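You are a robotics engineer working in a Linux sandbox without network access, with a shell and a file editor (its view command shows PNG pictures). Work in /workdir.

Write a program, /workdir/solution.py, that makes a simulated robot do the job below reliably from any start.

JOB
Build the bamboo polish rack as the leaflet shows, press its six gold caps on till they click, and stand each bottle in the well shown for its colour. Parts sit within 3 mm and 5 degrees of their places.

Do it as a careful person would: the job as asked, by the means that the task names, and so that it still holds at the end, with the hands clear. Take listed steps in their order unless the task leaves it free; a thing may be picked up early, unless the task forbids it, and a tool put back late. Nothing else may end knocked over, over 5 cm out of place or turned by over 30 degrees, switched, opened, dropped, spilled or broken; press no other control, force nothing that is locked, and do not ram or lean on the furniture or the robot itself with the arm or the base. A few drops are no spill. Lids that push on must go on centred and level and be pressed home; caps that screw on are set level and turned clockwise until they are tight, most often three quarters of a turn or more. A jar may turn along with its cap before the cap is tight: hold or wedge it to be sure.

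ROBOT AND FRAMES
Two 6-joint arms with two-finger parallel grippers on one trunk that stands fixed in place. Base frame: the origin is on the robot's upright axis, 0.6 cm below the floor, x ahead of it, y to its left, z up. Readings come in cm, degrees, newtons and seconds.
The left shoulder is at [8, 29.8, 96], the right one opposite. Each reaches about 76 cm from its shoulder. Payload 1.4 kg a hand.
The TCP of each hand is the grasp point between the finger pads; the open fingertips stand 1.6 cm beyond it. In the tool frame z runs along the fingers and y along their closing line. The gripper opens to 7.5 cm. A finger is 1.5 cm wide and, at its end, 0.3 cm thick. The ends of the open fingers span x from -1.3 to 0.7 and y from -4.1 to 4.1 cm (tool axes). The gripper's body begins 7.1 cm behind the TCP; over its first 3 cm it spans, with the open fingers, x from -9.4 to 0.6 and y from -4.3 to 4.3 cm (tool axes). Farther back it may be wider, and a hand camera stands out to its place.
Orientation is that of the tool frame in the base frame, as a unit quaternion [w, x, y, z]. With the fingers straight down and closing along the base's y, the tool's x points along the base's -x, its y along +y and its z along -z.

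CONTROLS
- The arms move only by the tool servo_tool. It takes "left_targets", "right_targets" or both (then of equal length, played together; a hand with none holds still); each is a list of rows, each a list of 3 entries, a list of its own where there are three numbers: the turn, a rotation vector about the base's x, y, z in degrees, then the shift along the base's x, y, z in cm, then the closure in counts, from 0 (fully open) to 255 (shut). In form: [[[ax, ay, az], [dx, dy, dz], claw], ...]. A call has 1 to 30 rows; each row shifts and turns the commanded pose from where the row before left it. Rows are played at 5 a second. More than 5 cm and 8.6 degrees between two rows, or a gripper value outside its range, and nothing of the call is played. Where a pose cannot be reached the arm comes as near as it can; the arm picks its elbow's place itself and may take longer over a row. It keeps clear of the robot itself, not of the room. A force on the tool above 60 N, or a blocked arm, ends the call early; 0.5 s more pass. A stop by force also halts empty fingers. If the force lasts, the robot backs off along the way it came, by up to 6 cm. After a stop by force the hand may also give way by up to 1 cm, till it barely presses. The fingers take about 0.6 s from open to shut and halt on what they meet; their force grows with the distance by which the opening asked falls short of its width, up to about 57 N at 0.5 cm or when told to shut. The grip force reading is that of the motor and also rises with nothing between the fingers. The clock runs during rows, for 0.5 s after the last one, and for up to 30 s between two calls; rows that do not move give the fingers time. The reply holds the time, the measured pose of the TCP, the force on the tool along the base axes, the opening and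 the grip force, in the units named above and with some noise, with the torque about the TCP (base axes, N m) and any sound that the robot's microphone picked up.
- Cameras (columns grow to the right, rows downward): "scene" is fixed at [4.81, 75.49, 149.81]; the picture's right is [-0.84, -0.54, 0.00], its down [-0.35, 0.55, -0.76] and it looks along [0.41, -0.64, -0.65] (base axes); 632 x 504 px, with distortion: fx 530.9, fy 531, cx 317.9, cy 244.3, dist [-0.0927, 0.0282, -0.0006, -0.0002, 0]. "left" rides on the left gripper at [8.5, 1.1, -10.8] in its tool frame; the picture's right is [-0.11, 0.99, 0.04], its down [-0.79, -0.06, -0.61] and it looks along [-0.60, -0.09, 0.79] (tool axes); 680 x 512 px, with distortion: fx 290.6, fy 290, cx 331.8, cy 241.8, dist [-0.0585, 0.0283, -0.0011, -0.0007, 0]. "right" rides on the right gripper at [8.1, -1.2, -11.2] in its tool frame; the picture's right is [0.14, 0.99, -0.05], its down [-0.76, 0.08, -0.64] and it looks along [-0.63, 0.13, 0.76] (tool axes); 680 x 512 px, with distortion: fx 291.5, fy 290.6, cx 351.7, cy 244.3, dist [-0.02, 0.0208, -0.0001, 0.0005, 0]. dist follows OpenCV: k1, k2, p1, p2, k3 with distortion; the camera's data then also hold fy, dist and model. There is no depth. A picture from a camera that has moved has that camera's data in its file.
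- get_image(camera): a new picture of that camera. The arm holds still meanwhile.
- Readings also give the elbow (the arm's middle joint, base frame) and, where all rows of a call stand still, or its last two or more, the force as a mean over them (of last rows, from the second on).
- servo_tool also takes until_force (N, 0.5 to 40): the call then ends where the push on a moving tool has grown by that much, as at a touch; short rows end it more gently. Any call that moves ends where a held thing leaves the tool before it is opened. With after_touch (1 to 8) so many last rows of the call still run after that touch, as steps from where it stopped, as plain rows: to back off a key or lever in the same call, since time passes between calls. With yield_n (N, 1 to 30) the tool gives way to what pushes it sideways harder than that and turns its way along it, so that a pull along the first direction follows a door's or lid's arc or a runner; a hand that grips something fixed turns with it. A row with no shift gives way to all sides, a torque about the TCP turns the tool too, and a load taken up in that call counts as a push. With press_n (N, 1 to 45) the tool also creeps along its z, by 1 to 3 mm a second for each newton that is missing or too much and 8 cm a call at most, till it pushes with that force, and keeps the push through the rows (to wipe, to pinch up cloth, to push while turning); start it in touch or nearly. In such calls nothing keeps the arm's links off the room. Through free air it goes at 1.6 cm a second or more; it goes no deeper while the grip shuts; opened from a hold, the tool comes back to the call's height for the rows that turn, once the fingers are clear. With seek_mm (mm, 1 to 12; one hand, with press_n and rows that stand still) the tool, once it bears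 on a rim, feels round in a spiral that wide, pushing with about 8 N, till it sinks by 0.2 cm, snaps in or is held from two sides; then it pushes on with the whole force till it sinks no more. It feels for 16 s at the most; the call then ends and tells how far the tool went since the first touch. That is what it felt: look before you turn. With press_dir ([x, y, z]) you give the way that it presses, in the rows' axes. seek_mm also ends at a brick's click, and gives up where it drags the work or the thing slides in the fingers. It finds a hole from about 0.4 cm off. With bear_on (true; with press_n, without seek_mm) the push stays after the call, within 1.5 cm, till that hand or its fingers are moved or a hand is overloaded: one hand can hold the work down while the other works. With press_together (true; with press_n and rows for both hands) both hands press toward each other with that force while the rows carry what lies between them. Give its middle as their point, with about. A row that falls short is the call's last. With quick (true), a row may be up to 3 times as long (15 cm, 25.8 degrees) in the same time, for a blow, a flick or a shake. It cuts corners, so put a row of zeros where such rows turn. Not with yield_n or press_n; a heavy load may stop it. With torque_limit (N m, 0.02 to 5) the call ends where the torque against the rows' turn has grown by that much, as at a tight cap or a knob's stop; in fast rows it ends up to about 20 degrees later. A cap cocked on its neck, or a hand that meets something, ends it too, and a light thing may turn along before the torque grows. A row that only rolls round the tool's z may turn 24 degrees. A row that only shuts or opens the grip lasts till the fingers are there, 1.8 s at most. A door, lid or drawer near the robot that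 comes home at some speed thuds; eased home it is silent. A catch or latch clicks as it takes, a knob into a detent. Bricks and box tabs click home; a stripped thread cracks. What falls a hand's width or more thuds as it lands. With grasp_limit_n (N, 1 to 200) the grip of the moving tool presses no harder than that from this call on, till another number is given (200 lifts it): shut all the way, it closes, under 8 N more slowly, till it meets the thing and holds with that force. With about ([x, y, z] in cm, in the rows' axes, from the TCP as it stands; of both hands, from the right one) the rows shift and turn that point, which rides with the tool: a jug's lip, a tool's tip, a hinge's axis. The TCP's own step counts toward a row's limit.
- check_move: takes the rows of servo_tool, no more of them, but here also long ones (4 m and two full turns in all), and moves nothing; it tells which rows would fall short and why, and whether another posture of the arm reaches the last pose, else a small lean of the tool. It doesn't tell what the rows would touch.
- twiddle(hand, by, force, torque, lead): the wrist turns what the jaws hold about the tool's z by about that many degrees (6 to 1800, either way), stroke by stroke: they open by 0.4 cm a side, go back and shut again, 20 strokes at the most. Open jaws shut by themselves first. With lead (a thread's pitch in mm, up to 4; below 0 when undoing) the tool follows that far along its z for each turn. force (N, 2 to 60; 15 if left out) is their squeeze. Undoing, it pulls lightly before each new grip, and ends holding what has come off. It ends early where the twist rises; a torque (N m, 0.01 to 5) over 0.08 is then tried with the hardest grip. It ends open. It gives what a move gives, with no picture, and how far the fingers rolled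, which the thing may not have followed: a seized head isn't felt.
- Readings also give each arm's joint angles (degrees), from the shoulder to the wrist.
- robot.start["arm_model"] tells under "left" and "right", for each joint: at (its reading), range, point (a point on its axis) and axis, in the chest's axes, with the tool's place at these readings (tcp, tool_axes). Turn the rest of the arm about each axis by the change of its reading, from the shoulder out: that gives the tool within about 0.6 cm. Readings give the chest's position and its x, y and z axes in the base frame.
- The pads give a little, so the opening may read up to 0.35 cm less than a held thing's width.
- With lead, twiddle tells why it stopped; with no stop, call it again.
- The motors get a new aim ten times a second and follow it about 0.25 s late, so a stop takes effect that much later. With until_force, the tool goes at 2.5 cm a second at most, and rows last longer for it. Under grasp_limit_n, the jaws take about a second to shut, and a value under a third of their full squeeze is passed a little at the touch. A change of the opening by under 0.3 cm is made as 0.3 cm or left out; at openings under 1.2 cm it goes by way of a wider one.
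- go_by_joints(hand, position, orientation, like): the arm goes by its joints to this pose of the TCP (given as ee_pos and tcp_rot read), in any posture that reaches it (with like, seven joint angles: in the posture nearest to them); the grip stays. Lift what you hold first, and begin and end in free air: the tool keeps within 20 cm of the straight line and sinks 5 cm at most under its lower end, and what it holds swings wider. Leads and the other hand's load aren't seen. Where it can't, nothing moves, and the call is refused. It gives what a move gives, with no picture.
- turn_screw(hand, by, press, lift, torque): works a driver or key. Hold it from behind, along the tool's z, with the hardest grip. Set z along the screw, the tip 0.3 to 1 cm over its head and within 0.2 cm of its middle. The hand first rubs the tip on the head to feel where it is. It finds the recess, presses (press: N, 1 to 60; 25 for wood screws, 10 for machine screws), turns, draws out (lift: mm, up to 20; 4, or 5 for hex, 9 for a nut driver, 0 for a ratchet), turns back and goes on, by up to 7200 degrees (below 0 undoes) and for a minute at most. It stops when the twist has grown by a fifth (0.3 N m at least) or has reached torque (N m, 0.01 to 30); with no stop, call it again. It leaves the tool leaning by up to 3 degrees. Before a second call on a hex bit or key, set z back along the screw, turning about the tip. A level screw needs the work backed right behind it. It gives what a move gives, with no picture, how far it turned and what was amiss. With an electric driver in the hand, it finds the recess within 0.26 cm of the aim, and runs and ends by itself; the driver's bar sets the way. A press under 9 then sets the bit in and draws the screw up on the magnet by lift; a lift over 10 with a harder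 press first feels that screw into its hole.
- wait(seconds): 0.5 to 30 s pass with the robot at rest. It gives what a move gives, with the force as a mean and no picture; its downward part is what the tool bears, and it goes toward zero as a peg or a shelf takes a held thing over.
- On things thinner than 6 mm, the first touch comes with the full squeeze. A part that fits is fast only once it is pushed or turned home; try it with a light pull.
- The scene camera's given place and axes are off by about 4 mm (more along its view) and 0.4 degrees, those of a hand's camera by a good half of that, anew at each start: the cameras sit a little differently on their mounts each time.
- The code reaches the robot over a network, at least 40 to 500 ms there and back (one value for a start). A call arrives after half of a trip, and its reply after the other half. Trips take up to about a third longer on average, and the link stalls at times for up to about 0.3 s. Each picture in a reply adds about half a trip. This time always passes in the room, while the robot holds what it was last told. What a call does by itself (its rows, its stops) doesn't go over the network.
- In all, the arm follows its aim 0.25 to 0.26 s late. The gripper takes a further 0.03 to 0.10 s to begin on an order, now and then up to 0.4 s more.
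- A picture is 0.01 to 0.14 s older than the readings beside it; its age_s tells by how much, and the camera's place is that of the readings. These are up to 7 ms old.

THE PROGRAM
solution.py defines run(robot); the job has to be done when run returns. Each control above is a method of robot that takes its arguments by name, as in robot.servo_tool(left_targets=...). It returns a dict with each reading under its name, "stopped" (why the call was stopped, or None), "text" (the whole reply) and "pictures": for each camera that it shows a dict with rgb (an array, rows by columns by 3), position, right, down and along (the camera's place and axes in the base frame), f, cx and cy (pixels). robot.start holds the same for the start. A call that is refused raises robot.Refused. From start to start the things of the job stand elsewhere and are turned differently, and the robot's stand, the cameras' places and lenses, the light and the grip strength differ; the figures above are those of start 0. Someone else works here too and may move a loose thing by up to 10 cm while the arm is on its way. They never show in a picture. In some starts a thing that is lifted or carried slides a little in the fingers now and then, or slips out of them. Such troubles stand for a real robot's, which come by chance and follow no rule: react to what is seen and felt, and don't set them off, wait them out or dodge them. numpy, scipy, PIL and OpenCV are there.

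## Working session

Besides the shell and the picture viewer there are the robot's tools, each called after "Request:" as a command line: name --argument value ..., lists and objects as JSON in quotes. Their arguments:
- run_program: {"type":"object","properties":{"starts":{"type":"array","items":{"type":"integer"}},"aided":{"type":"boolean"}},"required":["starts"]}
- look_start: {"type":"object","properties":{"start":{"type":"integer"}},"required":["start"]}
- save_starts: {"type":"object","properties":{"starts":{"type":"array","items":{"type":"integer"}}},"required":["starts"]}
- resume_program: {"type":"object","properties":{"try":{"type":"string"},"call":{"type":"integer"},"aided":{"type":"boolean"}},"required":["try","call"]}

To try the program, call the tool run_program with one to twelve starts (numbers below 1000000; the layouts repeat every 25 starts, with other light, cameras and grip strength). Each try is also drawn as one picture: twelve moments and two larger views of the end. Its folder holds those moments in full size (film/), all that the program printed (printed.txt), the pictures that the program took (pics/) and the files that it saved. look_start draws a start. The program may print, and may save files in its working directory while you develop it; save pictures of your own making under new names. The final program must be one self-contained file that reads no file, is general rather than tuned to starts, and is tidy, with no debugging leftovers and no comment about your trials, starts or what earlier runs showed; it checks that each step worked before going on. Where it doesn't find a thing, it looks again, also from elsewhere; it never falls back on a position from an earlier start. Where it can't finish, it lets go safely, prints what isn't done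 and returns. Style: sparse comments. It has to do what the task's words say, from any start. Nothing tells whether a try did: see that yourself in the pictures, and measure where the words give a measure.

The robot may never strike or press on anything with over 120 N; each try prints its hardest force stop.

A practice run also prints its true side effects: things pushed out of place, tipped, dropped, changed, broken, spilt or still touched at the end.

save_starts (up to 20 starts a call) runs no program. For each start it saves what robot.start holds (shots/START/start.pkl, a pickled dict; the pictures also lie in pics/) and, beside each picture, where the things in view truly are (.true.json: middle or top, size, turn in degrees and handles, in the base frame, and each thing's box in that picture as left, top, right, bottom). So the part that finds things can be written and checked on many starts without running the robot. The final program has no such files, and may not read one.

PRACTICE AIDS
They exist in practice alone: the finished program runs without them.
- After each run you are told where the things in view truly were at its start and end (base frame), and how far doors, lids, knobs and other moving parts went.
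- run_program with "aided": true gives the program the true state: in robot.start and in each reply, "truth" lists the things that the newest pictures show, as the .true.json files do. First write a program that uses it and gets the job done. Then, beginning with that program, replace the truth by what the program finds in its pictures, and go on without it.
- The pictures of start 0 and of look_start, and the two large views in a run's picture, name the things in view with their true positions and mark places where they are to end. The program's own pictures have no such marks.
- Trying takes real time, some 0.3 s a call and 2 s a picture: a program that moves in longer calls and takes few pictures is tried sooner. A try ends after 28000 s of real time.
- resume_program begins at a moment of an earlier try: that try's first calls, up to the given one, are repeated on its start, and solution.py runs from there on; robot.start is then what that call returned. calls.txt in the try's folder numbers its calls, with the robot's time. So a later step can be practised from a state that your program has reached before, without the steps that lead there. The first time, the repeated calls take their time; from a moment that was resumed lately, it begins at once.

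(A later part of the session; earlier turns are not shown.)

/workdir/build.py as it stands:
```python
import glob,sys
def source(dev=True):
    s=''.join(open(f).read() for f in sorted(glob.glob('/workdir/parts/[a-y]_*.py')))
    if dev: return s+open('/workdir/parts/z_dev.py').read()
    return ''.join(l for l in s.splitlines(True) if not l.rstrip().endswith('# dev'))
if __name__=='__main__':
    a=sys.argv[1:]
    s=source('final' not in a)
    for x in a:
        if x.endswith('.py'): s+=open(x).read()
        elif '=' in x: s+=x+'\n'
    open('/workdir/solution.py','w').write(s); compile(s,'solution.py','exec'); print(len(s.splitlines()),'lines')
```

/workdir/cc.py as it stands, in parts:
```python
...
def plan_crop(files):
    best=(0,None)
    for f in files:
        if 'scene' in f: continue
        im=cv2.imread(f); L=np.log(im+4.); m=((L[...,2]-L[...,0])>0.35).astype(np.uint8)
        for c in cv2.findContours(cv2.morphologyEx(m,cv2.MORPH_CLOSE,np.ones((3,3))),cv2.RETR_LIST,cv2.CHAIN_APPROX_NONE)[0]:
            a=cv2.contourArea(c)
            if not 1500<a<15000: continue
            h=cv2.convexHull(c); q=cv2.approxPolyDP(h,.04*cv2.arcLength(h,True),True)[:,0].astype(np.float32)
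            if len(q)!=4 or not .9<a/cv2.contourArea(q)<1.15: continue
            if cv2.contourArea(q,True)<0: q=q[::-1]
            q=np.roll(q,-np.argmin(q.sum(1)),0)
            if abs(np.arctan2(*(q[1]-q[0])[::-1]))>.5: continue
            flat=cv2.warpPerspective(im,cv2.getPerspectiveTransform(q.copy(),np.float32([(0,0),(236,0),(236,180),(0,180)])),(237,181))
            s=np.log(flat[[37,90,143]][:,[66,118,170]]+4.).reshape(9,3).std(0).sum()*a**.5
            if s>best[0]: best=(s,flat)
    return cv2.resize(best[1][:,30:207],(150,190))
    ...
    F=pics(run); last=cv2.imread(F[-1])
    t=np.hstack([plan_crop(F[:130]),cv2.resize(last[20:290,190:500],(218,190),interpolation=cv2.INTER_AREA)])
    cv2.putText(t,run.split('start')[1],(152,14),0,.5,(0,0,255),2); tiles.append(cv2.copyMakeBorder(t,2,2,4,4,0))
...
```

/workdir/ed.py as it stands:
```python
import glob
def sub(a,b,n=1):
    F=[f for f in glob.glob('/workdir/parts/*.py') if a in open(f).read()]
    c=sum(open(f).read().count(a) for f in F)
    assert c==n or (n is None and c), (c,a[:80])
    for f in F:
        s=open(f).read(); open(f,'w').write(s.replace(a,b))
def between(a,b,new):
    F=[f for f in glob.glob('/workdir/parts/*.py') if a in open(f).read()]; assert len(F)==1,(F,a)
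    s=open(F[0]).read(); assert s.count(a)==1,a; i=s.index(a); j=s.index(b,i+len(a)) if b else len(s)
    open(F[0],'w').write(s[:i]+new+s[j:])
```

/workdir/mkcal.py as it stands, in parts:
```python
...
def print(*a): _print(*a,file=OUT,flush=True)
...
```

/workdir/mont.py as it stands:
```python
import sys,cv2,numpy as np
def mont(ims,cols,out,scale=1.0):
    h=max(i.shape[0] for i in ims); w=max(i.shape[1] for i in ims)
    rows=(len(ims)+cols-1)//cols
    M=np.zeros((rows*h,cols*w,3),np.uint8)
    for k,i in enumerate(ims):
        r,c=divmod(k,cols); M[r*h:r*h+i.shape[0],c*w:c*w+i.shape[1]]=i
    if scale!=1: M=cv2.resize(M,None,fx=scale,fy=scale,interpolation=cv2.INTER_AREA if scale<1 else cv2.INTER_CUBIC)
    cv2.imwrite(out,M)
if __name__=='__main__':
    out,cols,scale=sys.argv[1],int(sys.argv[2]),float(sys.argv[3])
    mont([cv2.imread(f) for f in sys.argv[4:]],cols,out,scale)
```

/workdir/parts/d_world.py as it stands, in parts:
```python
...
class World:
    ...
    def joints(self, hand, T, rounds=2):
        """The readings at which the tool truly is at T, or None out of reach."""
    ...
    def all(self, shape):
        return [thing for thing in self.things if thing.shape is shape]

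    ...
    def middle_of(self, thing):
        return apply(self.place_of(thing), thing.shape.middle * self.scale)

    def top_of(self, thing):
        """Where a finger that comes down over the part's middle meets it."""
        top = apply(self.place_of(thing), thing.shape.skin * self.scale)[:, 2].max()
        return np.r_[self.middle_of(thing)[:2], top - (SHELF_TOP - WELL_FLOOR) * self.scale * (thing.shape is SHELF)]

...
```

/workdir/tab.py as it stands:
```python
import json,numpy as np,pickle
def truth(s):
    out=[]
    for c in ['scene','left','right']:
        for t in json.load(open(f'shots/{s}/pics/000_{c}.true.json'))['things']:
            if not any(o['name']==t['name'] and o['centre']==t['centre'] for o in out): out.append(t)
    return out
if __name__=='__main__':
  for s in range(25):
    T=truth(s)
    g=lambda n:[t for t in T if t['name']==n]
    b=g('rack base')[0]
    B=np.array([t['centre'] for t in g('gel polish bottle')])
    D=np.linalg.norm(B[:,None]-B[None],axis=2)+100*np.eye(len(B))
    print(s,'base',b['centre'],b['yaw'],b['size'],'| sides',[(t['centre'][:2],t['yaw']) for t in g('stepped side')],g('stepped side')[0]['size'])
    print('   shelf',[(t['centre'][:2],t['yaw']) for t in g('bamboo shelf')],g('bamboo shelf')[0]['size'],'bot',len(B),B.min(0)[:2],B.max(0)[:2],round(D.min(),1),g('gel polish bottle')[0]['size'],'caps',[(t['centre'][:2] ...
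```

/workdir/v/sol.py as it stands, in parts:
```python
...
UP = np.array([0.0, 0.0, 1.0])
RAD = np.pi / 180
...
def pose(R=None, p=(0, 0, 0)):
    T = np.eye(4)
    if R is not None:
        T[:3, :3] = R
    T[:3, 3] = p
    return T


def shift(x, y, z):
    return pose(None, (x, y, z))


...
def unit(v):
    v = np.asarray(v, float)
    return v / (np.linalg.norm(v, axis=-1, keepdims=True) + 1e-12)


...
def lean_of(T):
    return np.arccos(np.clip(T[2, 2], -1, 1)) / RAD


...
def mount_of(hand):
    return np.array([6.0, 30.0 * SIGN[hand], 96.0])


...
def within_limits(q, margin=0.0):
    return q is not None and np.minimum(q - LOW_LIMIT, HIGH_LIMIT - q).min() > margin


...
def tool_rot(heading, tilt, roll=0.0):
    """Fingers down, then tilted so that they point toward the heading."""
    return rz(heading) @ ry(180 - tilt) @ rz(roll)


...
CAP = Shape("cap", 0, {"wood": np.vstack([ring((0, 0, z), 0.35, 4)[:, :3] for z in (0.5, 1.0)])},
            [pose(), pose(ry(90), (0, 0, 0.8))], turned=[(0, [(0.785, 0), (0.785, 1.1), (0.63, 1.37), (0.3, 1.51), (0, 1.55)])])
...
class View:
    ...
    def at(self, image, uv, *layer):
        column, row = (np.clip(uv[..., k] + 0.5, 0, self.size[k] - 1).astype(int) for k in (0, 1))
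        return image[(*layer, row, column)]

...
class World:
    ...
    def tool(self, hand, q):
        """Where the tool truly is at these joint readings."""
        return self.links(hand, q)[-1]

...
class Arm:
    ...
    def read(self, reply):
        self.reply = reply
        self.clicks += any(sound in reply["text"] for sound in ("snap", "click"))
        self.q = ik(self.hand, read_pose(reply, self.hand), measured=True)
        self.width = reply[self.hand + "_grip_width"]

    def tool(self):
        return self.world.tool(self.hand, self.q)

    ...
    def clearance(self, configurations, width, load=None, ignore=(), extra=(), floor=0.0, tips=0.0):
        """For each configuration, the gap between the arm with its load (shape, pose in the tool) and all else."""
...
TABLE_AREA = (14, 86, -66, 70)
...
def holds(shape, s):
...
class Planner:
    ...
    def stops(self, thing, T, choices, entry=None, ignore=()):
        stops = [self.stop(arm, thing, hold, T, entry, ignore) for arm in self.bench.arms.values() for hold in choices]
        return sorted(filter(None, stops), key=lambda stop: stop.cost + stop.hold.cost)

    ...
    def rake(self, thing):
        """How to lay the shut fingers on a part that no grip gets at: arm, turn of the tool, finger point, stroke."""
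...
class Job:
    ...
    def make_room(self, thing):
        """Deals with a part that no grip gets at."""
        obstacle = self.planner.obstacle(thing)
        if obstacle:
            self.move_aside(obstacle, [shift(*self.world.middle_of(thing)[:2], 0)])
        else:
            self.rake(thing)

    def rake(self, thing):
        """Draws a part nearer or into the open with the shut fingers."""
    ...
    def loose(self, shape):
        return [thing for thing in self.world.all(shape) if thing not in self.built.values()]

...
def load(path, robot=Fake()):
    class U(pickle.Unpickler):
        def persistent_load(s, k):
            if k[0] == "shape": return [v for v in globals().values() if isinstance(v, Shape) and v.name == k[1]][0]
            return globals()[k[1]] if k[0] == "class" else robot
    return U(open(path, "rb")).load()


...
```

View /workdir/v/m.png

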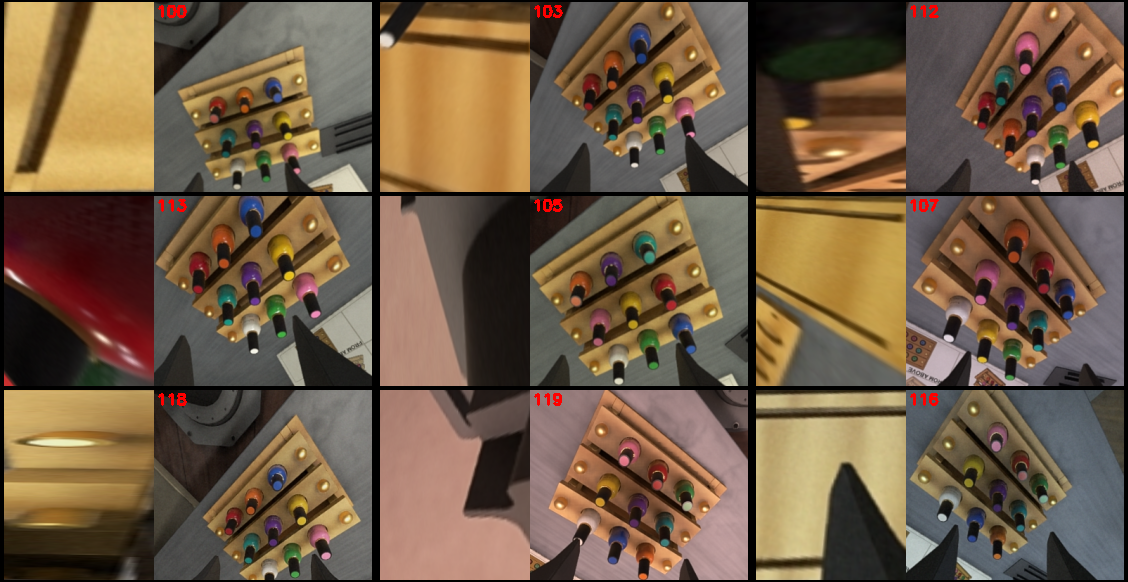

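```bash
cd /workdir && python3 - <<'E'
s=open('cc.py').read()
s=s.replace("im=cv2.imread(f); L=np.log(im+4.); m=((L[...,2]-L[...,0])>0.35).astype(np.uint8)","im=cv2.imread(f)[::-1,::-1].copy(); L=np.log(im+4.); d=L[...,2]-L[...,0]; m=(d>np.median(d)+0.35).astype(np.uint8)")
s=s.replace("s=np.log(flat[[37,90,143]][:,[66,118,170]]+4.).reshape(9,3).std(0).sum()*a**.5","""y,x=np.mgrid[-24:25,-24:25]; r=np.hypot(x,y); rim,wood=abs(r-15.5)<2,(abs(r-22)<2)&(abs(y)<18)
            C=cv2.filter2D(np.log(flat[...,2]+4.),-1,wood/wood.sum()-rim/rim.sum())
            s=min(C[i-6:i+7,j-6:j+7].max() for i in (37,90,143) for j in (66,118,170))*a**.5""")
s=s.replace("1500<a","700<a").replace("last[20:290,190:500]","last[0:290,170:520][::-1,::-1]").replace("(218,190)","(228,190)")
open('cc.py','w').write(s)
E
python3 cc.py $(for s in 100 103 112 113 105 107 118 119 116; do echo 051_start$s; done)
```

```text
(no output)
```

View /workdir/v/m.png

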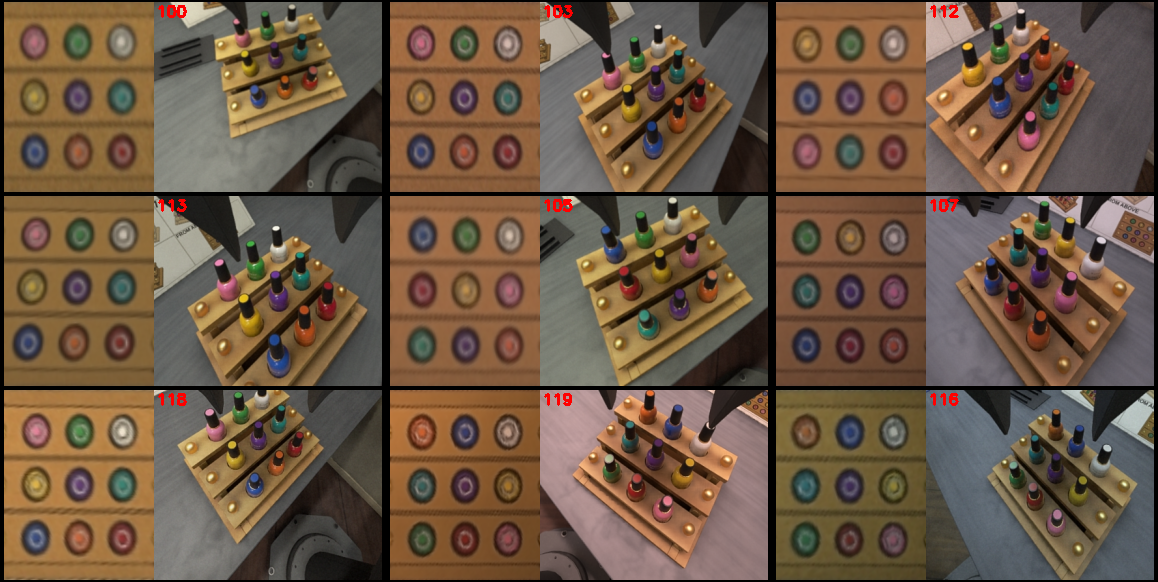

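```bash
cd /workdir; ./fl 051_start123 285 345 40 | cut -c1-190; ls runs/051_start123/state | tail -6; ./fl 051_start116 0 190 100 | grep -v "found \(bottle\|shelf\)" | cut -c1-220
```

```text
[285] grip 1.4 1.53 58.7
[293] at [0.08 0.07 0.02] [-0. 0.33 0.11] F [-3.0, -1.9, -1.4] 
[296] seated [ 0.11 0. -0.14 -0.11 0.17 0.1 ] 0.96
[296] CARRY cap 17 [1, -1] right tilt 34 [0. 0. 1.13] 0.01 0.16 False
[298] before grip 0.0 0.01
[298] TROUBLE a part isn't where it was
[303] refound scores [(1.3378256963162622)]
[303] refound cap 17 [ 66.43 -32.61 0.69] [ 68.41 -41.33 0.06] 0.13 []
[305] refound posture [0.96 0. ] 0.92 135 []
[305] CARRY cap 18 [1, -1] right tilt 34 [0. 0. 1.13] 0.39 0.15 False
[307] before grip 1.0 0.0
[310] grip 1.37 1.53 59.2
[316] at [-0.11 0.11 -0.14] [-0.19 -0.01 -0.05] F [-3.1, -3.3, 2.8] 
[319] CARRY cap 18 [1, -1] left tilt 12 [0. 0. 1.01] 0.29 0.07 True
[322] before grip 1.0 0.1
[325] grip 1.4 1.53 59.0
[334] at [ 0.19 0.07 -0.15] [0.04 0.23 0.19] F [-2.0, -0.6, 1.8] 
[337] seated [ 0.46 0.08 -0.02 0.02 0.12 0.13] 1.0
[337] TROUBLE a cap can't be reached
[338] TROUBLE a cap can't be reached
[339] TROUBLE a cap can't be reached
[339] TROUBLE a cap can't be reached
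[339] TROUBLE a cap can't be reached
[339] TROUBLE a cap can't be reached
[339] TROUBLE a cap can't be reached
[339] TROUBLE a cap can't be reached
[339] Traceback (most recent call last):
[340] time 657.49 65.46
305_examine.pkl
333_fit.pkl
337_step.pkl
338_step.pkl
339_step.pkl
340_end.pkl
[38] base [((1.52), ([44.95, -5.29]), 15), ((1.45), ([44.06, -7.47]), 7), ((1.43), ([44.68, -4.5 ]), 16), ((1.4), ([45.16, -5.08]), 17), ((1
[38] calibrate [1. 0.98 1. 1. 1. 0.99 1. 1. ]
[38] calibrate [1. 0.97 0.91 0.98 0.95 0.94 0. 0. 0. 0.64]
[38] found cap [ 55.95 -23.15 0.08] 0 1.24
[38] found cap [ 51.7 -24.46 0.01] 5 1.24
[38] found cap [ 60.48 -29.44 0.13] 2 1.22
[38] found cap [ 56.6 -33.8 0.09] 3 1.19
[38] found cap [ 62.58 -34.63 0.02] -2 1.14
[38] found cap [ 60.67 -45. 0.03] 3 1.13
[76] found side [57.96 23.43 0.42] -176 1.3
[114] TROUBLE the whole kit wasn't found
[152] base [((1.53), ([44.98, -5.31]), 15), ((1.43), ([44.66, -4.53]), 16), ((1.42), ([44.01, -7.38]), 7), ((1.39), ([45.21, -5.06]), 17), (
[152] calibrate [1. 0.97 1. 0.98 1. 0.99 1. 1. ]
[152] calibrate [1. 0.95 0.9 0.98 0.96 0.97 0. 0. 0. 0.77]
[152] found side [53.04 23.15 0.57] -176 1.28
[152] found side [58.01 23.49 0.52] -176 1.27
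[152] found cap [ 51.61 -24.46 0.07] 3 1.22
[152] found cap [ 55.88 -23.17 0.06] 1 1.21
[152] found cap [ 60.49 -29.36 0.03] 0 1.18
[152] found cap [ 60.62 -44.94 0.09] 4 1.17
[152] found cap [ 56.52 -33.67 0.02] 2 1.17
[152] found cap [ 62.37 -34.6 0.1 ] -2 1.17
[179] base move [44.25 -6.43] -107.03 [(([38.25, -4.43]), (-91.02506126236943))] [] 2.04
[182] before grip 0.99 0.0
[187] grip 1.65 1.66 54.5
```

```bash
cd /workdir && cat > t57.py <<'E'
from lib import *
sol.note=lambda *a:None
job=load('runs/051_start123/state/339_step.pkl')[0]; w=job.world; p=job.planner
print(w.right_limit,[w.middle_of(c) for c in job.loose(CAP)])
th=min(job.loose(CAP),key=job.remoteness); print(w.middle_of(th))
top=w.top_of(th); arm=job.bench.arms['right']; offset=(top-mount_of('right'))*(1,1,0); stroke=unit(offset)*-5
for tilt,roll in itertools.product(range(40,72,6),(-90,90)):
    R=tool_rot(np.arctan2(offset[1],offset[0])/RAD,tilt,roll); touch=np.array([-0.1,-0.45*np.sign(R[2,1]),0.7])
    way=[w.joints('right',pose(R,top+step-R@touch)) for step in (3*UP,0,stroke)]
    print(tilt,roll,[within_limits(q,-2) for q in way],arm.clearance(way,0,ignore=[th],tips=.5) if all(q is not None for q in way) else None)
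E
python3 t57.py; sed -n '/def fixtures/,/^$/p' parts/d_world.py; python3 - <<'E'
import cv2,numpy as np
a=cv2.imread('/workdir/runs/051_start123/ov/305.jpg'); 
import glob; F=sorted(glob.glob('/workdir/runs/051_start123/ov/30[0-3].jpg')); print(F)
cv2.imwrite('/workdir/v/m.png',np.hstack([cv2.resize(cv2.imread(f),None,fx=.6,fy=.6)[::-1,::-1] for f in F[:2]]+[cv2.resize(cv2.imread('/workdir/runs/051_start123/pics/000_scene.png'),(385,307))]))
E
```

```text
-43 [array([66.85, -6.11,  0.79]), array([ 68.43, -41.38,   0.75]), array([ 75.93, -22.3 ,   0.75])]
[ 68.43 -41.38   0.75]
40 -90 [np.True_, np.True_, np.True_] [-7.95 -7.95 -7.06]
40 90 [np.True_, np.True_, np.True_] [-7.16 -7.16 -6.27]
46 -90 [np.True_, np.True_, np.True_] [-7.77 -7.77 -6.88]
46 90 [np.True_, np.True_, np.True_] [-7.   -7.   -6.11]
52 -90 [np.True_, np.True_, np.True_] [-7.61 -7.61 -6.71]
52 90 [np.True_, np.True_, np.True_] [-6.85 -6.85 -5.95]
58 -90 [np.True_, np.True_, np.True_] [-7.46 -7.46 -6.57]
58 90 [np.True_, np.True_, np.True_] [-6.7 -6.7 -5.8]
64 -90 [np.True_, np.True_, np.True_] [-7.33 -7.33 -6.44]
64 90 [np.True_, np.True_, np.True_] [-6.56 -6.56 -5.67]
70 -90 [np.True_, np.True_, np.True_] [-7.22 -7.22 -6.33]
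70 90 [np.True_, np.True_, np.True_] [-6.44 -6.44 -5.54]
    def fixtures(self):
        return [(WALL, shift(0, self.right_limit, 0))] + self.furniture

['/workdir/runs/051_start123/ov/301.jpg', '/workdir/runs/051_start123/ov/303.jpg']
```

View /workdir/v/m.png

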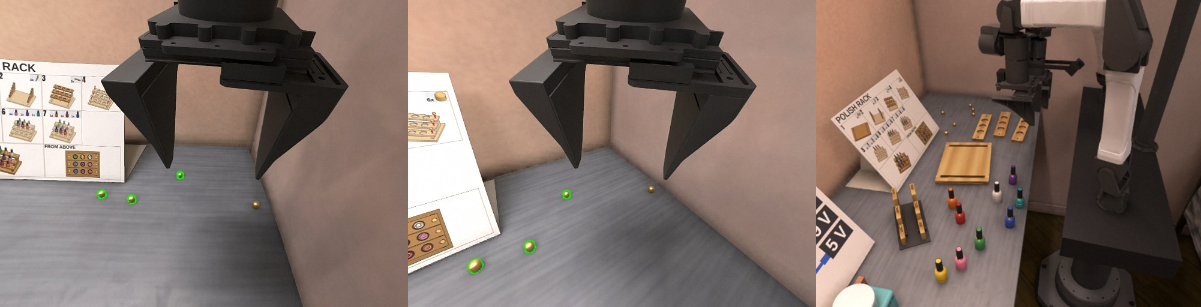

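```bash
cd /workdir && cat > t59.py <<'E'
from lib import *
sol.note=lambda *a:None
for run in sorted(glob.glob('runs/04[6-9]_*')+glob.glob('runs/051_*'),key=lambda r:int(r.split('start')[1])%25):
    F=sorted(glob.glob(run+'/state/*_step.pkl'))
    if len(F)<3: continue
    try: job=load(F[2])[0]
    except Exception as e: continue
    b=job.bench
    if b.room is None or not job.bottles: continue
    ys=np.arange(*TABLE_AREA[2:]); e=[ys[r>0].min() if (r>0).any() else 0 for r in b.room]
    print(int(run.split('start')[1])%25,run[5:],round(job.world.right_limit),np.array(e)[[x-14 for x in range(26,80,4)]])
E
python3 t59.py
```

```text
0 051_start100 -43 [ 32   0 -32 -45 -45 -46 -45 -45 -44 -45 -45 -44 -44 -43]
1 047_start51 -50 [-51 -54 -58 -59 -63 -66 -66 -66 -60 -61 -62 -55 -50 -50]
2 047_start52 -54 [-59 -63 -66 -66 -66 -66 -66 -66 -62 -61 -61 -61 -61 -61]
3 051_start103 -48 [ 12 -13 -39 -52 -52 -51 -52 -51 -51 -50 -50 -49 -48 -48]
4 047_start54 -56 [ -3 -50 -60 -60 -59 -60 -60 -59 -59 -59 -58 -58 -58 -57]
5 046_start30 -43 [ 46  15 -17 -46 -48 -48 -47 -47 -47 -47 -46 -46 -45 -45]
5 051_start105 -43 [ 46  15 -17 -47 -47 -48 -48 -47 -47 -47 -47 -46 -45 -45]
6 046_start6 -52 [-47 -51 -52 -52 -54 -54 -55 -54 -54 -55 -55 -55 -56 -56]
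7 047_start57 -51 [-22 -54 -54 -55 -55 -52 -53 -54 -53 -53 -53 -52 -52 -51]
7 051_start107 -51 [-22 -57 -58 -58 -59 -57 -55 -55 -53 -53 -52 -52 -52 -51]
8 047_start58 -43 [-25 -40 -45 -45 -47 -47 -47 -47 -48 -51 -52 -52 -50 -44]
9 047_start59 -60 [-63 -63 -65 -65 -65 -66 -66 -66 -66 -66 -66 -66 -66 -62]
11 047_start61 -59 [-59 -59 -61 -61 -62 -59 -59 -59 -60 -60 -60 -59 -59 -59]
12 051_start112 -50 [-52 -59 -61 -61 -62 -61 -60 -56 -56 -58 -55 -53 -52 -51]
13 049_start63 -44 [ -5 -39 -40 -43 -52 -53 -53 -53 -51 -53 -52 -50 -49 -49]
13 048_start63 -44 [-18 -40 -39 -43 -52 -53 -53 -54 -51 -53 -51 -50 -49 -48]
13 047_start63 -44 [-17 -39 -39 -43 -52 -53 -52 -52 -51 -53 -53 -49 -48 -48]
13 051_start113 -44 [ -5 -38 -47 -47 -51 -50 -50 -50 -50 -49 -49 -48 -48 -47]
14 047_start64 -54 [-47 -51 -52 -54 -53 -55 -55 -55 -56 -56 -56 -56 -57 -57]
15 047_start65 -55 [-63 -66 -66 -66 -66 -66 -66 -64 -66 -66 -66 -61 -62 -61]
16 049_start66 -53 [-66 -66 -66 -66 -66 -66 -66 -66 -63 -66 -66 -61 -62 -60]
16 051_start116 -53 [-48 -54 -54 -57 -57 -57 -58 -59 -60 -60 -60 -60 -60 -58]
17 048_start67 -43 [-66 -66 -66 -66 -66 -66 -66 -66 -66 -66 -66 -66 -66 -66]
17 049_start67 -43 [-65 -66 -66 -66 -66 -66 -66 -66 -66 -66 -66 -66 -66 -66]
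18 046_start43 -45 [  0 -23 -46 -47 -48 -48 -48 -48 -48 -48 -48 -48 -47 -47]
18 051_start118 -45 [  0 -25 -47 -48 -48 -48 -48 -48 -48 -48 -48 -48 -47 -47]
19 046_start44 -64 [-66 -66 -66 -66 -66 -66 -66 -66 -66 -66 -66 -66 -66 -66]
19 051_start119 -64 [-63 -66 -66 -66 -66 -66 -66 -66 -66 -66 -66 -66 -66 -66]
20 049_start70 -45 [-44 -47 -48 -50 -50 -51 -50 -51 -51 -51 -51 -51 -51 -51]
20 048_start70 -45 [-44 -47 -49 -49 -50 -51 -50 -51 -51 -51 -51 -51 -51 -51]
21 048_start71 -54 [-49 -56 -56 -57 -57 -57 -58 -58 -58 -59 -59 -59 -59 -59]
21 049_start71 -54 [-54 -56 -56 -57 -57 -58 -58 -58 -58 -58 -59 -59 -59 -59]
22 049_start72 -45 [-15 -44 -47 -46 -47 -47 -46 -47 -47 -46 -46 -46 -45 -45]
22 048_start72 -46 [-19 -45 -46 -47 -46 -47 -47 -47 -47 -46 -46 -46 -46 -45]
23 048_start73 -43 [ 33  -4 -44 -49 -47 -47 -47 -46 -47 -47 -46 -46 -45 -45]
23 049_start73 -43 [ 33  -3 -41 -48 -48 -47 -46 -46 -46 -47 -46 -46 -45 -44]
23 051_start123 -43 [ 33  -4 -41 -46 -46 -46 -46 -46 -45 -45 -45 -44 -44 -43]
24 048_start74 -61 [-60 -61 -58 -58 -58 -59 -60 -61 -62 -63 -63 -63 -63 -63]
24 049_start74 -61 [-60 -61 -58 -60 -59 -59 -60 -62 -62 -63 -63 -63 -63 -63]
```

```bash
cd /workdir && cat > t57.py <<'E'
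from lib import *
sol.note=lambda *a:None
job=load('runs/051_start123/state/339_step.pkl')[0]; w=job.world; p=job.planner
th=min(job.loose(CAP),key=job.remoteness); T0=th.local
for x in (45,55,62,68.4,72,75):
  th.local=shift(x-T0[0,3],0,0)@T0; out=[]
  for gap in (1.5,2,2.5,3,3.5,4,5,6,7,8,9,10):
    w.right_limit=T0[1,3]-gap
    st=p.stops(th,th.local,list(holds(CAP,w.scale)))
    if st:
        a=st[0]; tool=a.T@a.hold.tool; out.append((gap,round(180-lean_of(tool)),round(np.arctan2(tool[1,2],tool[0,2])/RAD),round(float(a.cost),1)))
    else:
        try: p.rake(th); out.append((gap,'rake'))
        except Trouble: pass
  print(x,out[:4])
E
python3 t57.py
```

```text
45 [(1.5, 47, -90, 1.3), (2, 47, -90, 1.3), (2.5, 42, -90, 1.1), (3, 42, -90, 1.1)]
55 [(1.5, 47, -90, 1.3), (2, 47, -90, 1.3), (2.5, 42, -90, 1.1), (3, 42, -90, 1.1)]
62 [(1.5, 51, -75, 1.6), (2, 47, -75, 2.2), (2.5, 47, -75, 1.1), (3, 47, -75, 1.1)]
68.4 [(2.5, 51, -60, 2.0), (3, 51, -45, 2.0), (3.5, 51, -45, 0.9), (4, 47, -45, 0.5)]
72 [(3, 51, -45, 3.4), (3.5, 51, -45, 2.3), (4, 51, -30, 0.8), (5, 47, -15, 0.3)]
75 [(5, 51, -15, 1.8), (6, 51, -15, 1.8), (7, 51, -15, 1.8), (8, 51, -15, 1.8)]
```

```bash
cd /workdir && cat > e1.py <<'E'
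from ed import *
sub('''        """Deals with a part that no grip gets at."""''','''        """Deals with a part that no grip gets at. The margin kept from the wall shrinks for a part that lies in it."""''')
sub('''        else:
            self.rake(thing)
''','''        elif self.world.middle_of(thing)[1] < self.world.right_limit + 4:
            self.world.right_limit -= 0.8
        else:
            self.rake(thing)
''')
E
python3 e1.py; cat parts/d_world.py | sed -n 300,532p; cat t45.py
```

```text
            self.restore(best)
        view.fits = {thing: thing.fit for thing in self.things if thing.fit is not None}
        self.notice_gaps(view)

    def notice_gaps(self, view):
        """Marks the loose parts as lost in whose places the picture shows the bare table."""
        eye = view.pose[:3, 3]
        for thing in self.standing():
            if not thing.carrier and thing.fits_worse(0.5, 0.3) and np.linalg.norm(self.middle_of(thing) - eye) < 40:
                core = next(iter(thing.shape.core.values())) * self.scale
                votes = view.votes("table", apply(thing.local, core), view.clear)
                thing.lost = (votes > 0).mean() > (0.3 if thing.shape.period else 0.8)
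                if thing.lost: note("GONE", thing.shape.name, self.things.index(thing), thing.fit)  # dev

    def observe(self, view, slack=1):
        """Corrects arm and parts by one picture. Each part's fit becomes the share of its edges that were found."""
        hand = view.hand
        play = np.arange(self.FIXED)[self.ARM[hand]][self.PLAY]
        self.P[play] = self.P[:, play] = 0
        self.P[play, play] = (slack * self.ARM_DOUBT[self.PLAY]) ** 2
        self.locate(view)
        tool_J, camera_J = self.arm_jacobians(hand, view.q)
        present = self.standing() + [thing for thing in self.things if thing.carrier == hand]
        prior_x, prior_places = self.x.copy(), [thing.local for thing in self.things]
        for thing in self.things:
            thing.fit = None

        def assume(change):
            self.x = prior_x + change[:self.FIXED]
            for thing, local in zip(self.things, prior_places):
                thing.local = local @ nudge(change[thing.slots])
            tool = self.tool(hand, view.q)
            view.pose, view.play = tool @ self.bracket(hand), self.x[play]
            places = {thing: self.place_of(thing, tool) for thing in present}
            solids = [(thing.shape, T) for thing, T in places.items()]
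            return places, solids + self.furniture + [(HOLDER_RAILS, T) for thing, T in places.items() if thing.in_holder]

        def relative_jacobian(thing):
            A = self.carried(thing, tool_J) - adjoint(inv(places[thing]) @ view.pose) @ camera_J
            A[:, thing.slots] += np.eye(6)
            return A

        change, doubt = np.zeros(len(self.P)), self.P
        places, solids = assume(change)
        shown = {}
        for thing in present:
            if np.linalg.norm(places[thing][:3, 3] - view.pose[:3, 3]) < 58:
                count = len(self.visible_outline(view, thing.shape, places[thing], solids, thing.carrier == hand)[0])
                if count >= (25 if thing.shape.period else 8):
                    shown[thing] = count
        reach = {}
        for thing in sorted(shown, key=shown.get, reverse=True):
            A = relative_jacobian(thing)
            spread = A @ doubt @ A.T
            zoom = view.focal[0] / np.linalg.norm(apply(places[thing], thing.shape.middle) - view.pose[:3, 3])
            reach[thing] = 2.5 * self.scatter(thing.shape, spread) * zoom
            if reach[thing] > 8:
                others = [solid for solid in solids if solid[1] is not places[thing] or solid[0] is HOLDER_RAILS]
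                T, paint, edge = self.settle(thing.shape, places[thing], spread, [view], others, count=800, rounds=7)
                if edge > 0.4:
                    noise = np.diag(np.repeat([(2 / zoom / thing.shape.radius / RAD) ** 2, (1 / zoom) ** 2], 3))
                    gain = doubt @ A.T @ np.linalg.inv(spread + noise)
                    change, doubt = change + gain @ twist_of(inv(places[thing]) @ T), doubt - gain @ A @ doubt
                    places, solids = assume(change)

        rounds = 5 if max(reach.values(), default=0) > 4 else 3
        information = np.zeros_like(self.P)
        for step in range(rounds):
            blocks = []
            for thing in shown:
                points, uv, normal = self.visible_outline(view, thing.shape, places[thing], solids, thing.carrier == hand)
                points, uv, normal = (part[lone_edges(uv, normal)] for part in (points, uv, normal))
                if len(points) < 6:
                    continue
                span = max(2.0, np.clip(reach[thing], 3, 7) * 0.65 ** step)
                offset, found = view.find_edges(uv, normal, np.full(len(uv), span), not thing.carrier and thing.shape is CAP)
                thing.fit = np.mean(found & (np.abs(offset) < 1.2))
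                if step >= rounds - 1 and thing.fit < 0.3:
                    continue
                seen = inv(view.pose) @ places[thing]
                moved = view.project(apply(seen, points[:, None] + 0.01 * np.eye(3))) - uv[:, None]
                slope = (moved * normal[:, None]).sum(2) / 0.01
                rows = np.c_[np.cross(points, slope) * RAD, slope, (slope * points).sum(1) / self.scale]
                A = np.vstack([relative_jacobian(thing), np.eye(len(self.P))[self.SCALE]])
                noise = span / 4 * (1.5 if thing.shape.period else 2.5) * max(1, found.sum() / 50) ** 0.5
                blocks.append((A, rows[found], offset[found] + rows[found] @ (A @ change), span / 3.5, noise))
            for _ in range(3):
                information, pull = np.zeros_like(self.P), np.zeros(len(self.P))
                for A, rows, target, soft, noise in blocks:
                    weight = 1 / (1 + ((target - rows @ (A @ change)) / soft) ** 2) / noise ** 2
                    information += A.T @ ((rows.T * weight) @ rows) @ A
                    pull += A.T @ (rows.T @ (weight * target))
                change = np.linalg.solve(np.eye(len(pull)) + self.P @ information, self.P @ pull)
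            places, solids = assume(change)
        P = np.linalg.solve(np.eye(len(change)) + self.P @ information, self.P)
        self.P = (P + P.T) / 2
        counts = {thing: min(count, 80) for thing, count in shown.items() if thing.fit is not None}
        return sum(thing.fit * count for thing, count in counts.items()) / max(1, sum(counts.values()))

    def search(self, shape, views, rests, most, cells, spread=(0.3, 0.3, 3, 0.4, 0.4, 0.1), least=(0.3, 0.55)):
        """Poses of up to so many parts of this shape, over these spots of the table, that no known part accounts for."""
        placed = self.placed() + self.furniture * (shape is CAP)
        known = [apply(T, hull * self.scale) for other, T in placed if (shape, other) != (BOTTLE, BASE) for hull in other.hulls]
        masks = [~view.cover([apply(inv(view.pose), hull) for hull in known], 2) for view in views]
        heart = next(iter(shape.core.values())).mean(0) * self.scale
        guesses = []
        for rest in rests:
            rest = pose(rest[:3, :3], rest[:3, 3] * self.scale)
            spots = cells
            for name, core in list(shape.core.items())[:None if rest[2, 2] > 0.9 else 1]:
                height = UP * apply(rest, core.mean(0) * self.scale)[2]
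                votes = np.array([view.votes(name, spots + height, mask) for view, mask in zip(views, masks)])
                spots = spots[votes.sum(0) > 0.2 * np.abs(votes).sum(0) + min(1.0, 0.3 * len(views))]
            spots = spots + UP * apply(rest, heart)[2]
            if shape is CAP:
                around = spots[:, None] + ring((0, 0, 0), 2.3, 8)[:, :3]
                spots = spots[(sum(view.votes("wood", around, mask) for view, mask in zip(views, masks)) > 0).sum(1) < 3]
            spots = np.random.default_rng(0).permutation(spots)[:4000]
            period = shape.period if abs(rest[2, 2]) > 0.9 else 360
            for yaw in np.arange(0, period or 1, 6 if shape.period else 15):
                R = rz(yaw) @ rest[:3, :3]
                poses = np.tile(pose(R), (len(spots), 1, 1))
                poses[:, :3, 3] = spots - R @ heart
                guesses.append(poses)
        guesses = np.concatenate(guesses)
        guesses = guesses[self.plausible(shape, guesses, views, masks)]
        paint = self.agreement(shape, guesses, views, masks=masks)[0]
        corners = apply_all(guesses, shape.skin[::1 + len(shape.skin) // 8])
        tried = []
        core = np.vstack(list(shape.core.values())) * self.scale
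        while len(tried) < 12 + 6 * most and len(paint) and paint.max() > 0.3:
            k = paint.argmax()
            A = adjoint(pose(guesses[k][:3, :3].T)) * spread
            near = self.best_views(views, guesses[k])
            T, _, edge = result = self.settle(shape, guesses[k], A @ A.T, near, placed, masks, 160, 3)
            if edge > least[1] - 0.15:
                T, _, edge = result = self.settle(shape, T, A @ A.T / 3, near, placed, masks, 160, 4)
            tried.append(result)
            paint[np.linalg.norm(corners - corners[k], axis=2).max(1) < 1.0 + 0.1 * shape.radius] = -1
            if edge > 0.7:
                inside = shape.distance(apply_all(inv(T) @ guesses, core).reshape(-1, 3) / self.scale) < 0.4
                paint[inside.reshape(len(guesses), -1).mean(1) > 0.3] = -1
        found = []
        for T, paint, edge in sorted(tried, key=lambda result: -0.5 * result[1] - result[2]):
            apart = all(other.distance(apply(inv(U) @ T, core) / self.scale).min() > 0.1
                        for other, U in placed + [(shape, U) for U, _ in found])
            if paint > least[0] and edge > least[1] + 0.4 * max(0, 0.8 - paint) and apart and len(found) < most:
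                found.append((T, 0.5 * paint + edge))
        return found

    def search_tumbled(self, shape, last, views):
        """The best pose, with its score, near the last one for a part that may lie or lean on others."""
        def cells(points):
            return np.clip((points - middle)[..., :2] * 4 + 100, 0, 199).astype(np.int32)

        def apart(poses):
            points = apply_all(poses, core).reshape(-1, 3)
            shares = [(other.distance(apply(inv(U), points) / s) < 0).reshape(len(poses), len(core)).mean(1) for other, U in placed]
            return np.max([np.zeros(len(poses)), *shares], 0) < 0.3

        def refined(results, count, turn, reach, rounds):
            spread = np.diag(np.repeat([turn, reach], 3) ** 2)
            results = [self.settle(shape, T, spread, views, placed, None, 240, rounds) for T, _ in results[:count]]
            return sorted([(T, 0.5 * paint + edge) for T, paint, edge in results if apart(T[None])[0]], key=lambda result: -result[1])

        s, middle = self.scale, apply(last, shape.middle * self.scale)
        placed = [(other, U) for other, U in self.placed() if np.linalg.norm((U[:3, 3] - middle)[:2]) < 16 + other.radius + shape.radius]
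        core = np.vstack(list(shape.core.values())) * s
        relief = np.zeros((200, 200), np.float32)
        for hull in sorted((apply(T, hull * s) for other, T in placed for hull in other.hulls), key=lambda hull: hull[:, 2].max()):
            cv2.fillConvexPoly(relief, cv2.convexHull(cells(hull)), hull[:, 2].max())
        offsets = np.arange(-8, 8.1, 0.4 if shape is CAP else 0.8)
        guesses = [(last, np.inf)]
        for R in tumbles(shape, last):
            poses = np.tile(pose(R), (len(offsets) ** 2, 1, 1))
            poses[:, :3, 3] = middle + lattice(offsets, offsets, [0]) - R @ shape.middle * s
            skin = apply_all(poses, shape.skin * s)
            column, row = cells(skin).transpose(2, 0, 1)
            on_top, on_ground = (relief[row, column] - skin[..., 2]).max(1), -skin[..., 2].min(1)
            poses = np.concatenate([poses, poses])
            poses[:, 2, 3] += np.r_[on_top - 0.03 * shape.radius, on_ground + HOLDER_TOP]
            paint = self.agreement(shape, poses, views)[0]
            if shape is BOTTLE:
                paint[paint > 0.3] *= apart(poses[paint > 0.3])
            poses = poses[paint > max(0.3, paint.max() - 0.3)]
            if len(poses):
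                T = poses[len(poses) // 4]
                outlines = [[part[::2] for part in self.visible_outline(view, shape, T, [(shape, T)])] for view in views]
                score = (0.5, 1) @ np.array(self.agreement(shape, poses, views, outlines, 5 + shape.radius))
                guesses.append((poses[score.argmax()], score.max()))
        guesses = sorted(guesses, key=lambda guess: -guess[1])
        return refined(refined(refined(guesses, 80, 6, 0.5, 3), 16, 3, 0.3, 5), 5, 1.5, 0.15, 5)[:1]

    def plausible(self, shape, guesses, views, masks):
        """Indices of the best guesses by a quick test of a few inner points."""
        name, core = next(iter(shape.core.items()))
        order = np.argsort(-np.linalg.norm(core - core.mean(0), axis=1))
        keep, misses = np.arange(len(guesses)), np.zeros(len(guesses))
        for tested, point in enumerate(core[order] * self.scale):
            spots = guesses[keep, :3, :3] @ point + guesses[keep, :3, 3]
            misses[keep] += sum(view.votes(name, spots, mask) for view, mask in zip(views, masks)) < 0
            keep = keep[misses[keep] <= 2 + 0.15 * tested]
        return keep[np.argsort(misses[keep] + np.random.default_rng(0).random(len(keep)))[:6000]]

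    @staticmethod
    def best_views(views, T):
        """The nearest few views of a place, and a spread of the others."""
        showing = [view for view in views if view.at(view.clear, view.pixels(T[:3, 3]))] or views
        showing = sorted(showing, key=lambda view: np.linalg.norm(view.pose[:3, 3] - T[:3, 3]))
        return showing[:3] + showing[3:11][::1 + len(showing) // 8]


def tumbles(shape, T):
    """The turns in which a part may come to rest when it falls from the pose T."""
    if not shape.period:
        step = 45 if shape is CAP else 18
        return [rz(yaw) @ ry(lean) for lean in range(0, 127, step)
                for yaw in np.linspace(0, 360, 1 + int(360 / step * np.sin(lean * RAD)), endpoint=False)]
    along = np.eye(3)[np.ptp(shape.skin, axis=0).argmax()]
    heading = np.arctan2(*(T[:3, :3] @ along)[1::-1]) / RAD - 90 * along[1]
    return [rz(heading + yaw) @ rot(pitch * np.cross(UP, along)) @ rot(roll * along)
            for yaw, pitch, roll in lattice(range(-45, 46, 15), range(-30, 31, 15), range(-90, 91, 18))]


def lone_edges(uv, normal):
    """Leaves out edges that run so close beside another that the picture merges them."""
    keep = np.ones(len(uv), bool)
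    if len(uv) > 1:
        a, b = cKDTree(uv).query_pairs(12, output_type="ndarray").T
        gap = np.abs(((uv[a] - uv[b]) * normal[a]).sum(1))
        twins = (np.abs((normal[a] * normal[b]).sum(1)) > 0.985) & (gap > 0.8) & (gap < 2.8)
        keep[a[twins]] = keep[b[twins]] = False
    return keep
from lib import *
import re
sol.note=lambda *a:None
for f in sorted(glob.glob('runs/04[3-7]*/state/*sweep.pkl')):
    run=f.split('/state')[0]
    b,views=load(f); b.learn_table_colour(views); ok=b.find_base(views) and b.find_kit(views)
    old=np.array([[float(x) for x in m.split()] for m in re.findall(r' found cap \[([^\]]*)\]',open(run+'/out.txt').read())])
    new=np.array([t.local[:3,3] for t in b.world.all(CAP)])
    print(run,ok,len(old),len(new),np.linalg.norm((new[:,None]-old)[...,:2],axis=2).min(1).max().round(2) if len(old) else '',flush=True)
```

```bash
cd /workdir && cat parts/c_view.py
```

```text
# ---------------------------------------------------------------- pictures

class View:
    """One picture from a hand camera, with the joint readings that it was taken at."""

    def __init__(self, hand, picture, q, width):
        self.hand, self.q, self.width = hand, q, width
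        self.focal = np.array([picture["f"], picture.get("fy", picture["f"])])
        self.centre = np.array([picture["cx"], picture["cy"]])
        self.dist = np.array(picture.get("dist", np.zeros(5)), float)
        self.rgb = np.asarray(picture["rgb"], np.uint8)
        self.size = np.array(self.rgb.shape[1::-1])
        self.play = np.zeros(6)
        self.pose = self.clear = self.barely_clear = self.grey = None
        self.cache, self.fits = {}, {}

    def project(self, points):
        """Pixels of points given in the camera's frame."""
        z = np.maximum(points[..., 2], 0.05)
        x, y = points[..., 0] / z, points[..., 1] / z
        r = np.minimum(x * x + y * y, 4)
        k1, k2, p1, p2 = self.dist[:4]
        gain = 1 + k1 * r + k2 * r * r + np.clip(2 * (p1 * y + p2 * x), -0.1, 0.1)
        return np.stack([x * gain + p2 * r, y * gain + p1 * r], -1) * self.focal + self.centre

    def pixels(self, points):
        return self.project(apply(inv(self.pose), points))

    def rays(self, uv):
        camera = np.array([[self.focal[0], 0, self.centre[0]], [0, self.focal[1], self.centre[1]], [0, 0, 1]])
        flat = cv2.undistortPoints(np.asarray(uv, float).reshape(-1, 1, 2), camera, self.dist)[:, 0]
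        return np.c_[flat, np.ones(len(flat))]

    def cover(self, hulls, grow):
        """Mask of convex pieces given in the camera's frame."""
        mask = np.zeros(self.rgb.shape[:2], np.uint8)
        for hull in hulls:
            if hull[:, 2].min() > 1:
                cv2.fillConvexPoly(mask, cv2.convexHull(self.project(hull).round().astype(np.int32)), 1)
        return cv2.dilate(mask, np.ones((2 * grow + 1, 2 * grow + 1), np.uint8)) > 0

    def hide_gripper(self, camera_in_tool):
        pieces = finger_pieces(self.width) + [lattice((-8, -0.5), (-4, 4), (-10, -14))]
        uncovered = ~self.cover([apply(inv(camera_in_tool), piece) for piece in pieces], 0)
        margin = cv2.distanceTransform(np.pad(uncovered[1:-1, 1:-1], 1).astype(np.uint8), cv2.DIST_C, 3)
        self.clear, self.barely_clear = margin > 4, margin > 1

    def at(self, image, uv, *layer):
        column, row = (np.clip(uv[..., k] + 0.5, 0, self.size[k] - 1).astype(int) for k in (0, 1))
        return image[(*layer, row, column)]

    def kept(self, key, make):
        if key not in self.cache:
            self.cache[key] = make()
        return self.cache[key]

    @functools.lru_cache(1)
    def smooth(self):
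        return cv2.GaussianBlur(self.rgb.astype(np.float32), (0, 0), 0.7)

    @functools.lru_cache(1)
    def gilding(self):
        """The picture without its grey, in which gold stands out from the table and from shadows."""
        return cv2.transform(self.smooth(), np.tile((0.9, 0, -0.9 * np.exp(self.grey[0] + self.grey[1])), (3, 1)))

    def tones(self):
        """Logarithms of red to green, green to blue and brightness."""
        r, g, b = cv2.split(np.log(self.smooth() + 4))
        return np.dstack([r - g, g - b, np.maximum(np.maximum(r, g), b)])

    def paint(self, name):
        """1 where the picture shows that paint, -1 where it doesn't, 0 where the gripper is in the way."""
        def make():
            red, yellow, light = cv2.split(self.tones() - self.grey.astype(np.float32))
            tint = np.hypot(red, yellow)
            dark = (light < -0.6) & (tint < 0.25 - 0.15 * np.minimum(light + 1, 0))
            if name == "wood":
                match = (red > 0.03) & (red < 0.55) & (yellow > 0.2) & (red + yellow > 0.36) & (yellow > 0.9 * red)
            elif name == "dark":
                # From overhead, a bottle's coloured top hides its black cap.
                below = ring((0, 0, -100), 48, 24)[:, :3] @ self.pose[:3, :3]
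                return (2 * dark.astype(np.int8) - 1) * (self.clear & (dark | ~self.cover([np.maximum(below, (-999, -999, 5))], 0)))
            elif name == "table":
                match = (tint < 0.13) & (light > -0.55) & (light < 0.35)
            else:
                match = ~dark
            return (2 * match.astype(np.int8) - 1) * self.clear
        return self.kept(name, make)

    def votes(self, name, points, mask):
        uv = self.pixels(points)
        return self.at(self.paint(name), uv).astype(int) * self.at(mask, uv)

    def edge_distances(self, golden):
        """For six directions of an edge's normal, the distance to the nearest such edge."""
        def make():
            dx, dy = (cv2.Sobel(self.gilding() if golden else self.smooth(), cv2.CV_32F, *order) for order in ((1, 0), (0, 1)))
            rows, columns = np.nonzero(cv2.Canny(dx.astype(np.int16), dy.astype(np.int16), 35, 70, L2gradient=True))
            dx, dy = dx[rows, columns], dy[rows, columns]
            angle = np.arctan2(2 * (dx * dy).sum(1), (dx * dx - dy * dy).sum(1)) / 2 / RAD
            maps = np.ones((6, *self.rgb.shape[:2]), np.uint8)
            for k, layer in enumerate(maps):
                alike = np.abs(wrap(angle - 30 * k, 180)) < 27
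                layer[rows[alike], columns[alike]] = 0
                layer[:] = np.minimum(4 * cv2.distanceTransform(layer, cv2.DIST_L2, 3), 255)
            return maps
        return self.kept(("edges", golden), make)

    def find_edges(self, uv, normal, reach, golden):
        """Offset along each normal to the most likely edge within reach, and whether there is one."""
        steps = np.arange(-np.ceil(reach.max()) - 1, np.ceil(reach.max()) + 1.01, 0.5)
        spots = uv[:, None] + steps[:, None] * normal[:, None]
        image, profile = self.gilding() if golden else self.smooth(), 0
        for aside in (-1.2, 0, 1.2):
            spot = (spots + aside * (normal[:, None, ::-1] * (1, -1))).astype(np.float32)
            profile = profile + cv2.remap(image, spot, None, cv2.INTER_CUBIC, borderMode=cv2.BORDER_REPLICATE) / 3
        slope = np.linalg.norm(profile[:, 2:] - profile[:, :-2], axis=2)
        before, here, after, steps = slope[:, :-2], slope[:, 1:-1], slope[:, 2:], steps[2:-2]
        peak = (here >= before) & (here > after) & (here > 6) & (np.abs(steps) <= reach[:, None])
        score = peak * np.minimum(here, 25) * np.exp(-0.5 * (steps / (0.6 * reach[:, None])) ** 2)
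        best = np.arange(len(uv)), score.argmax(1)
        bend = np.minimum(before[best] - 2 * here[best] + after[best], -1e-6)
        return steps[best[1]] + np.clip(0.25 * (before[best] - after[best]) / bend, -0.5, 0.5), score[best] > 0
```

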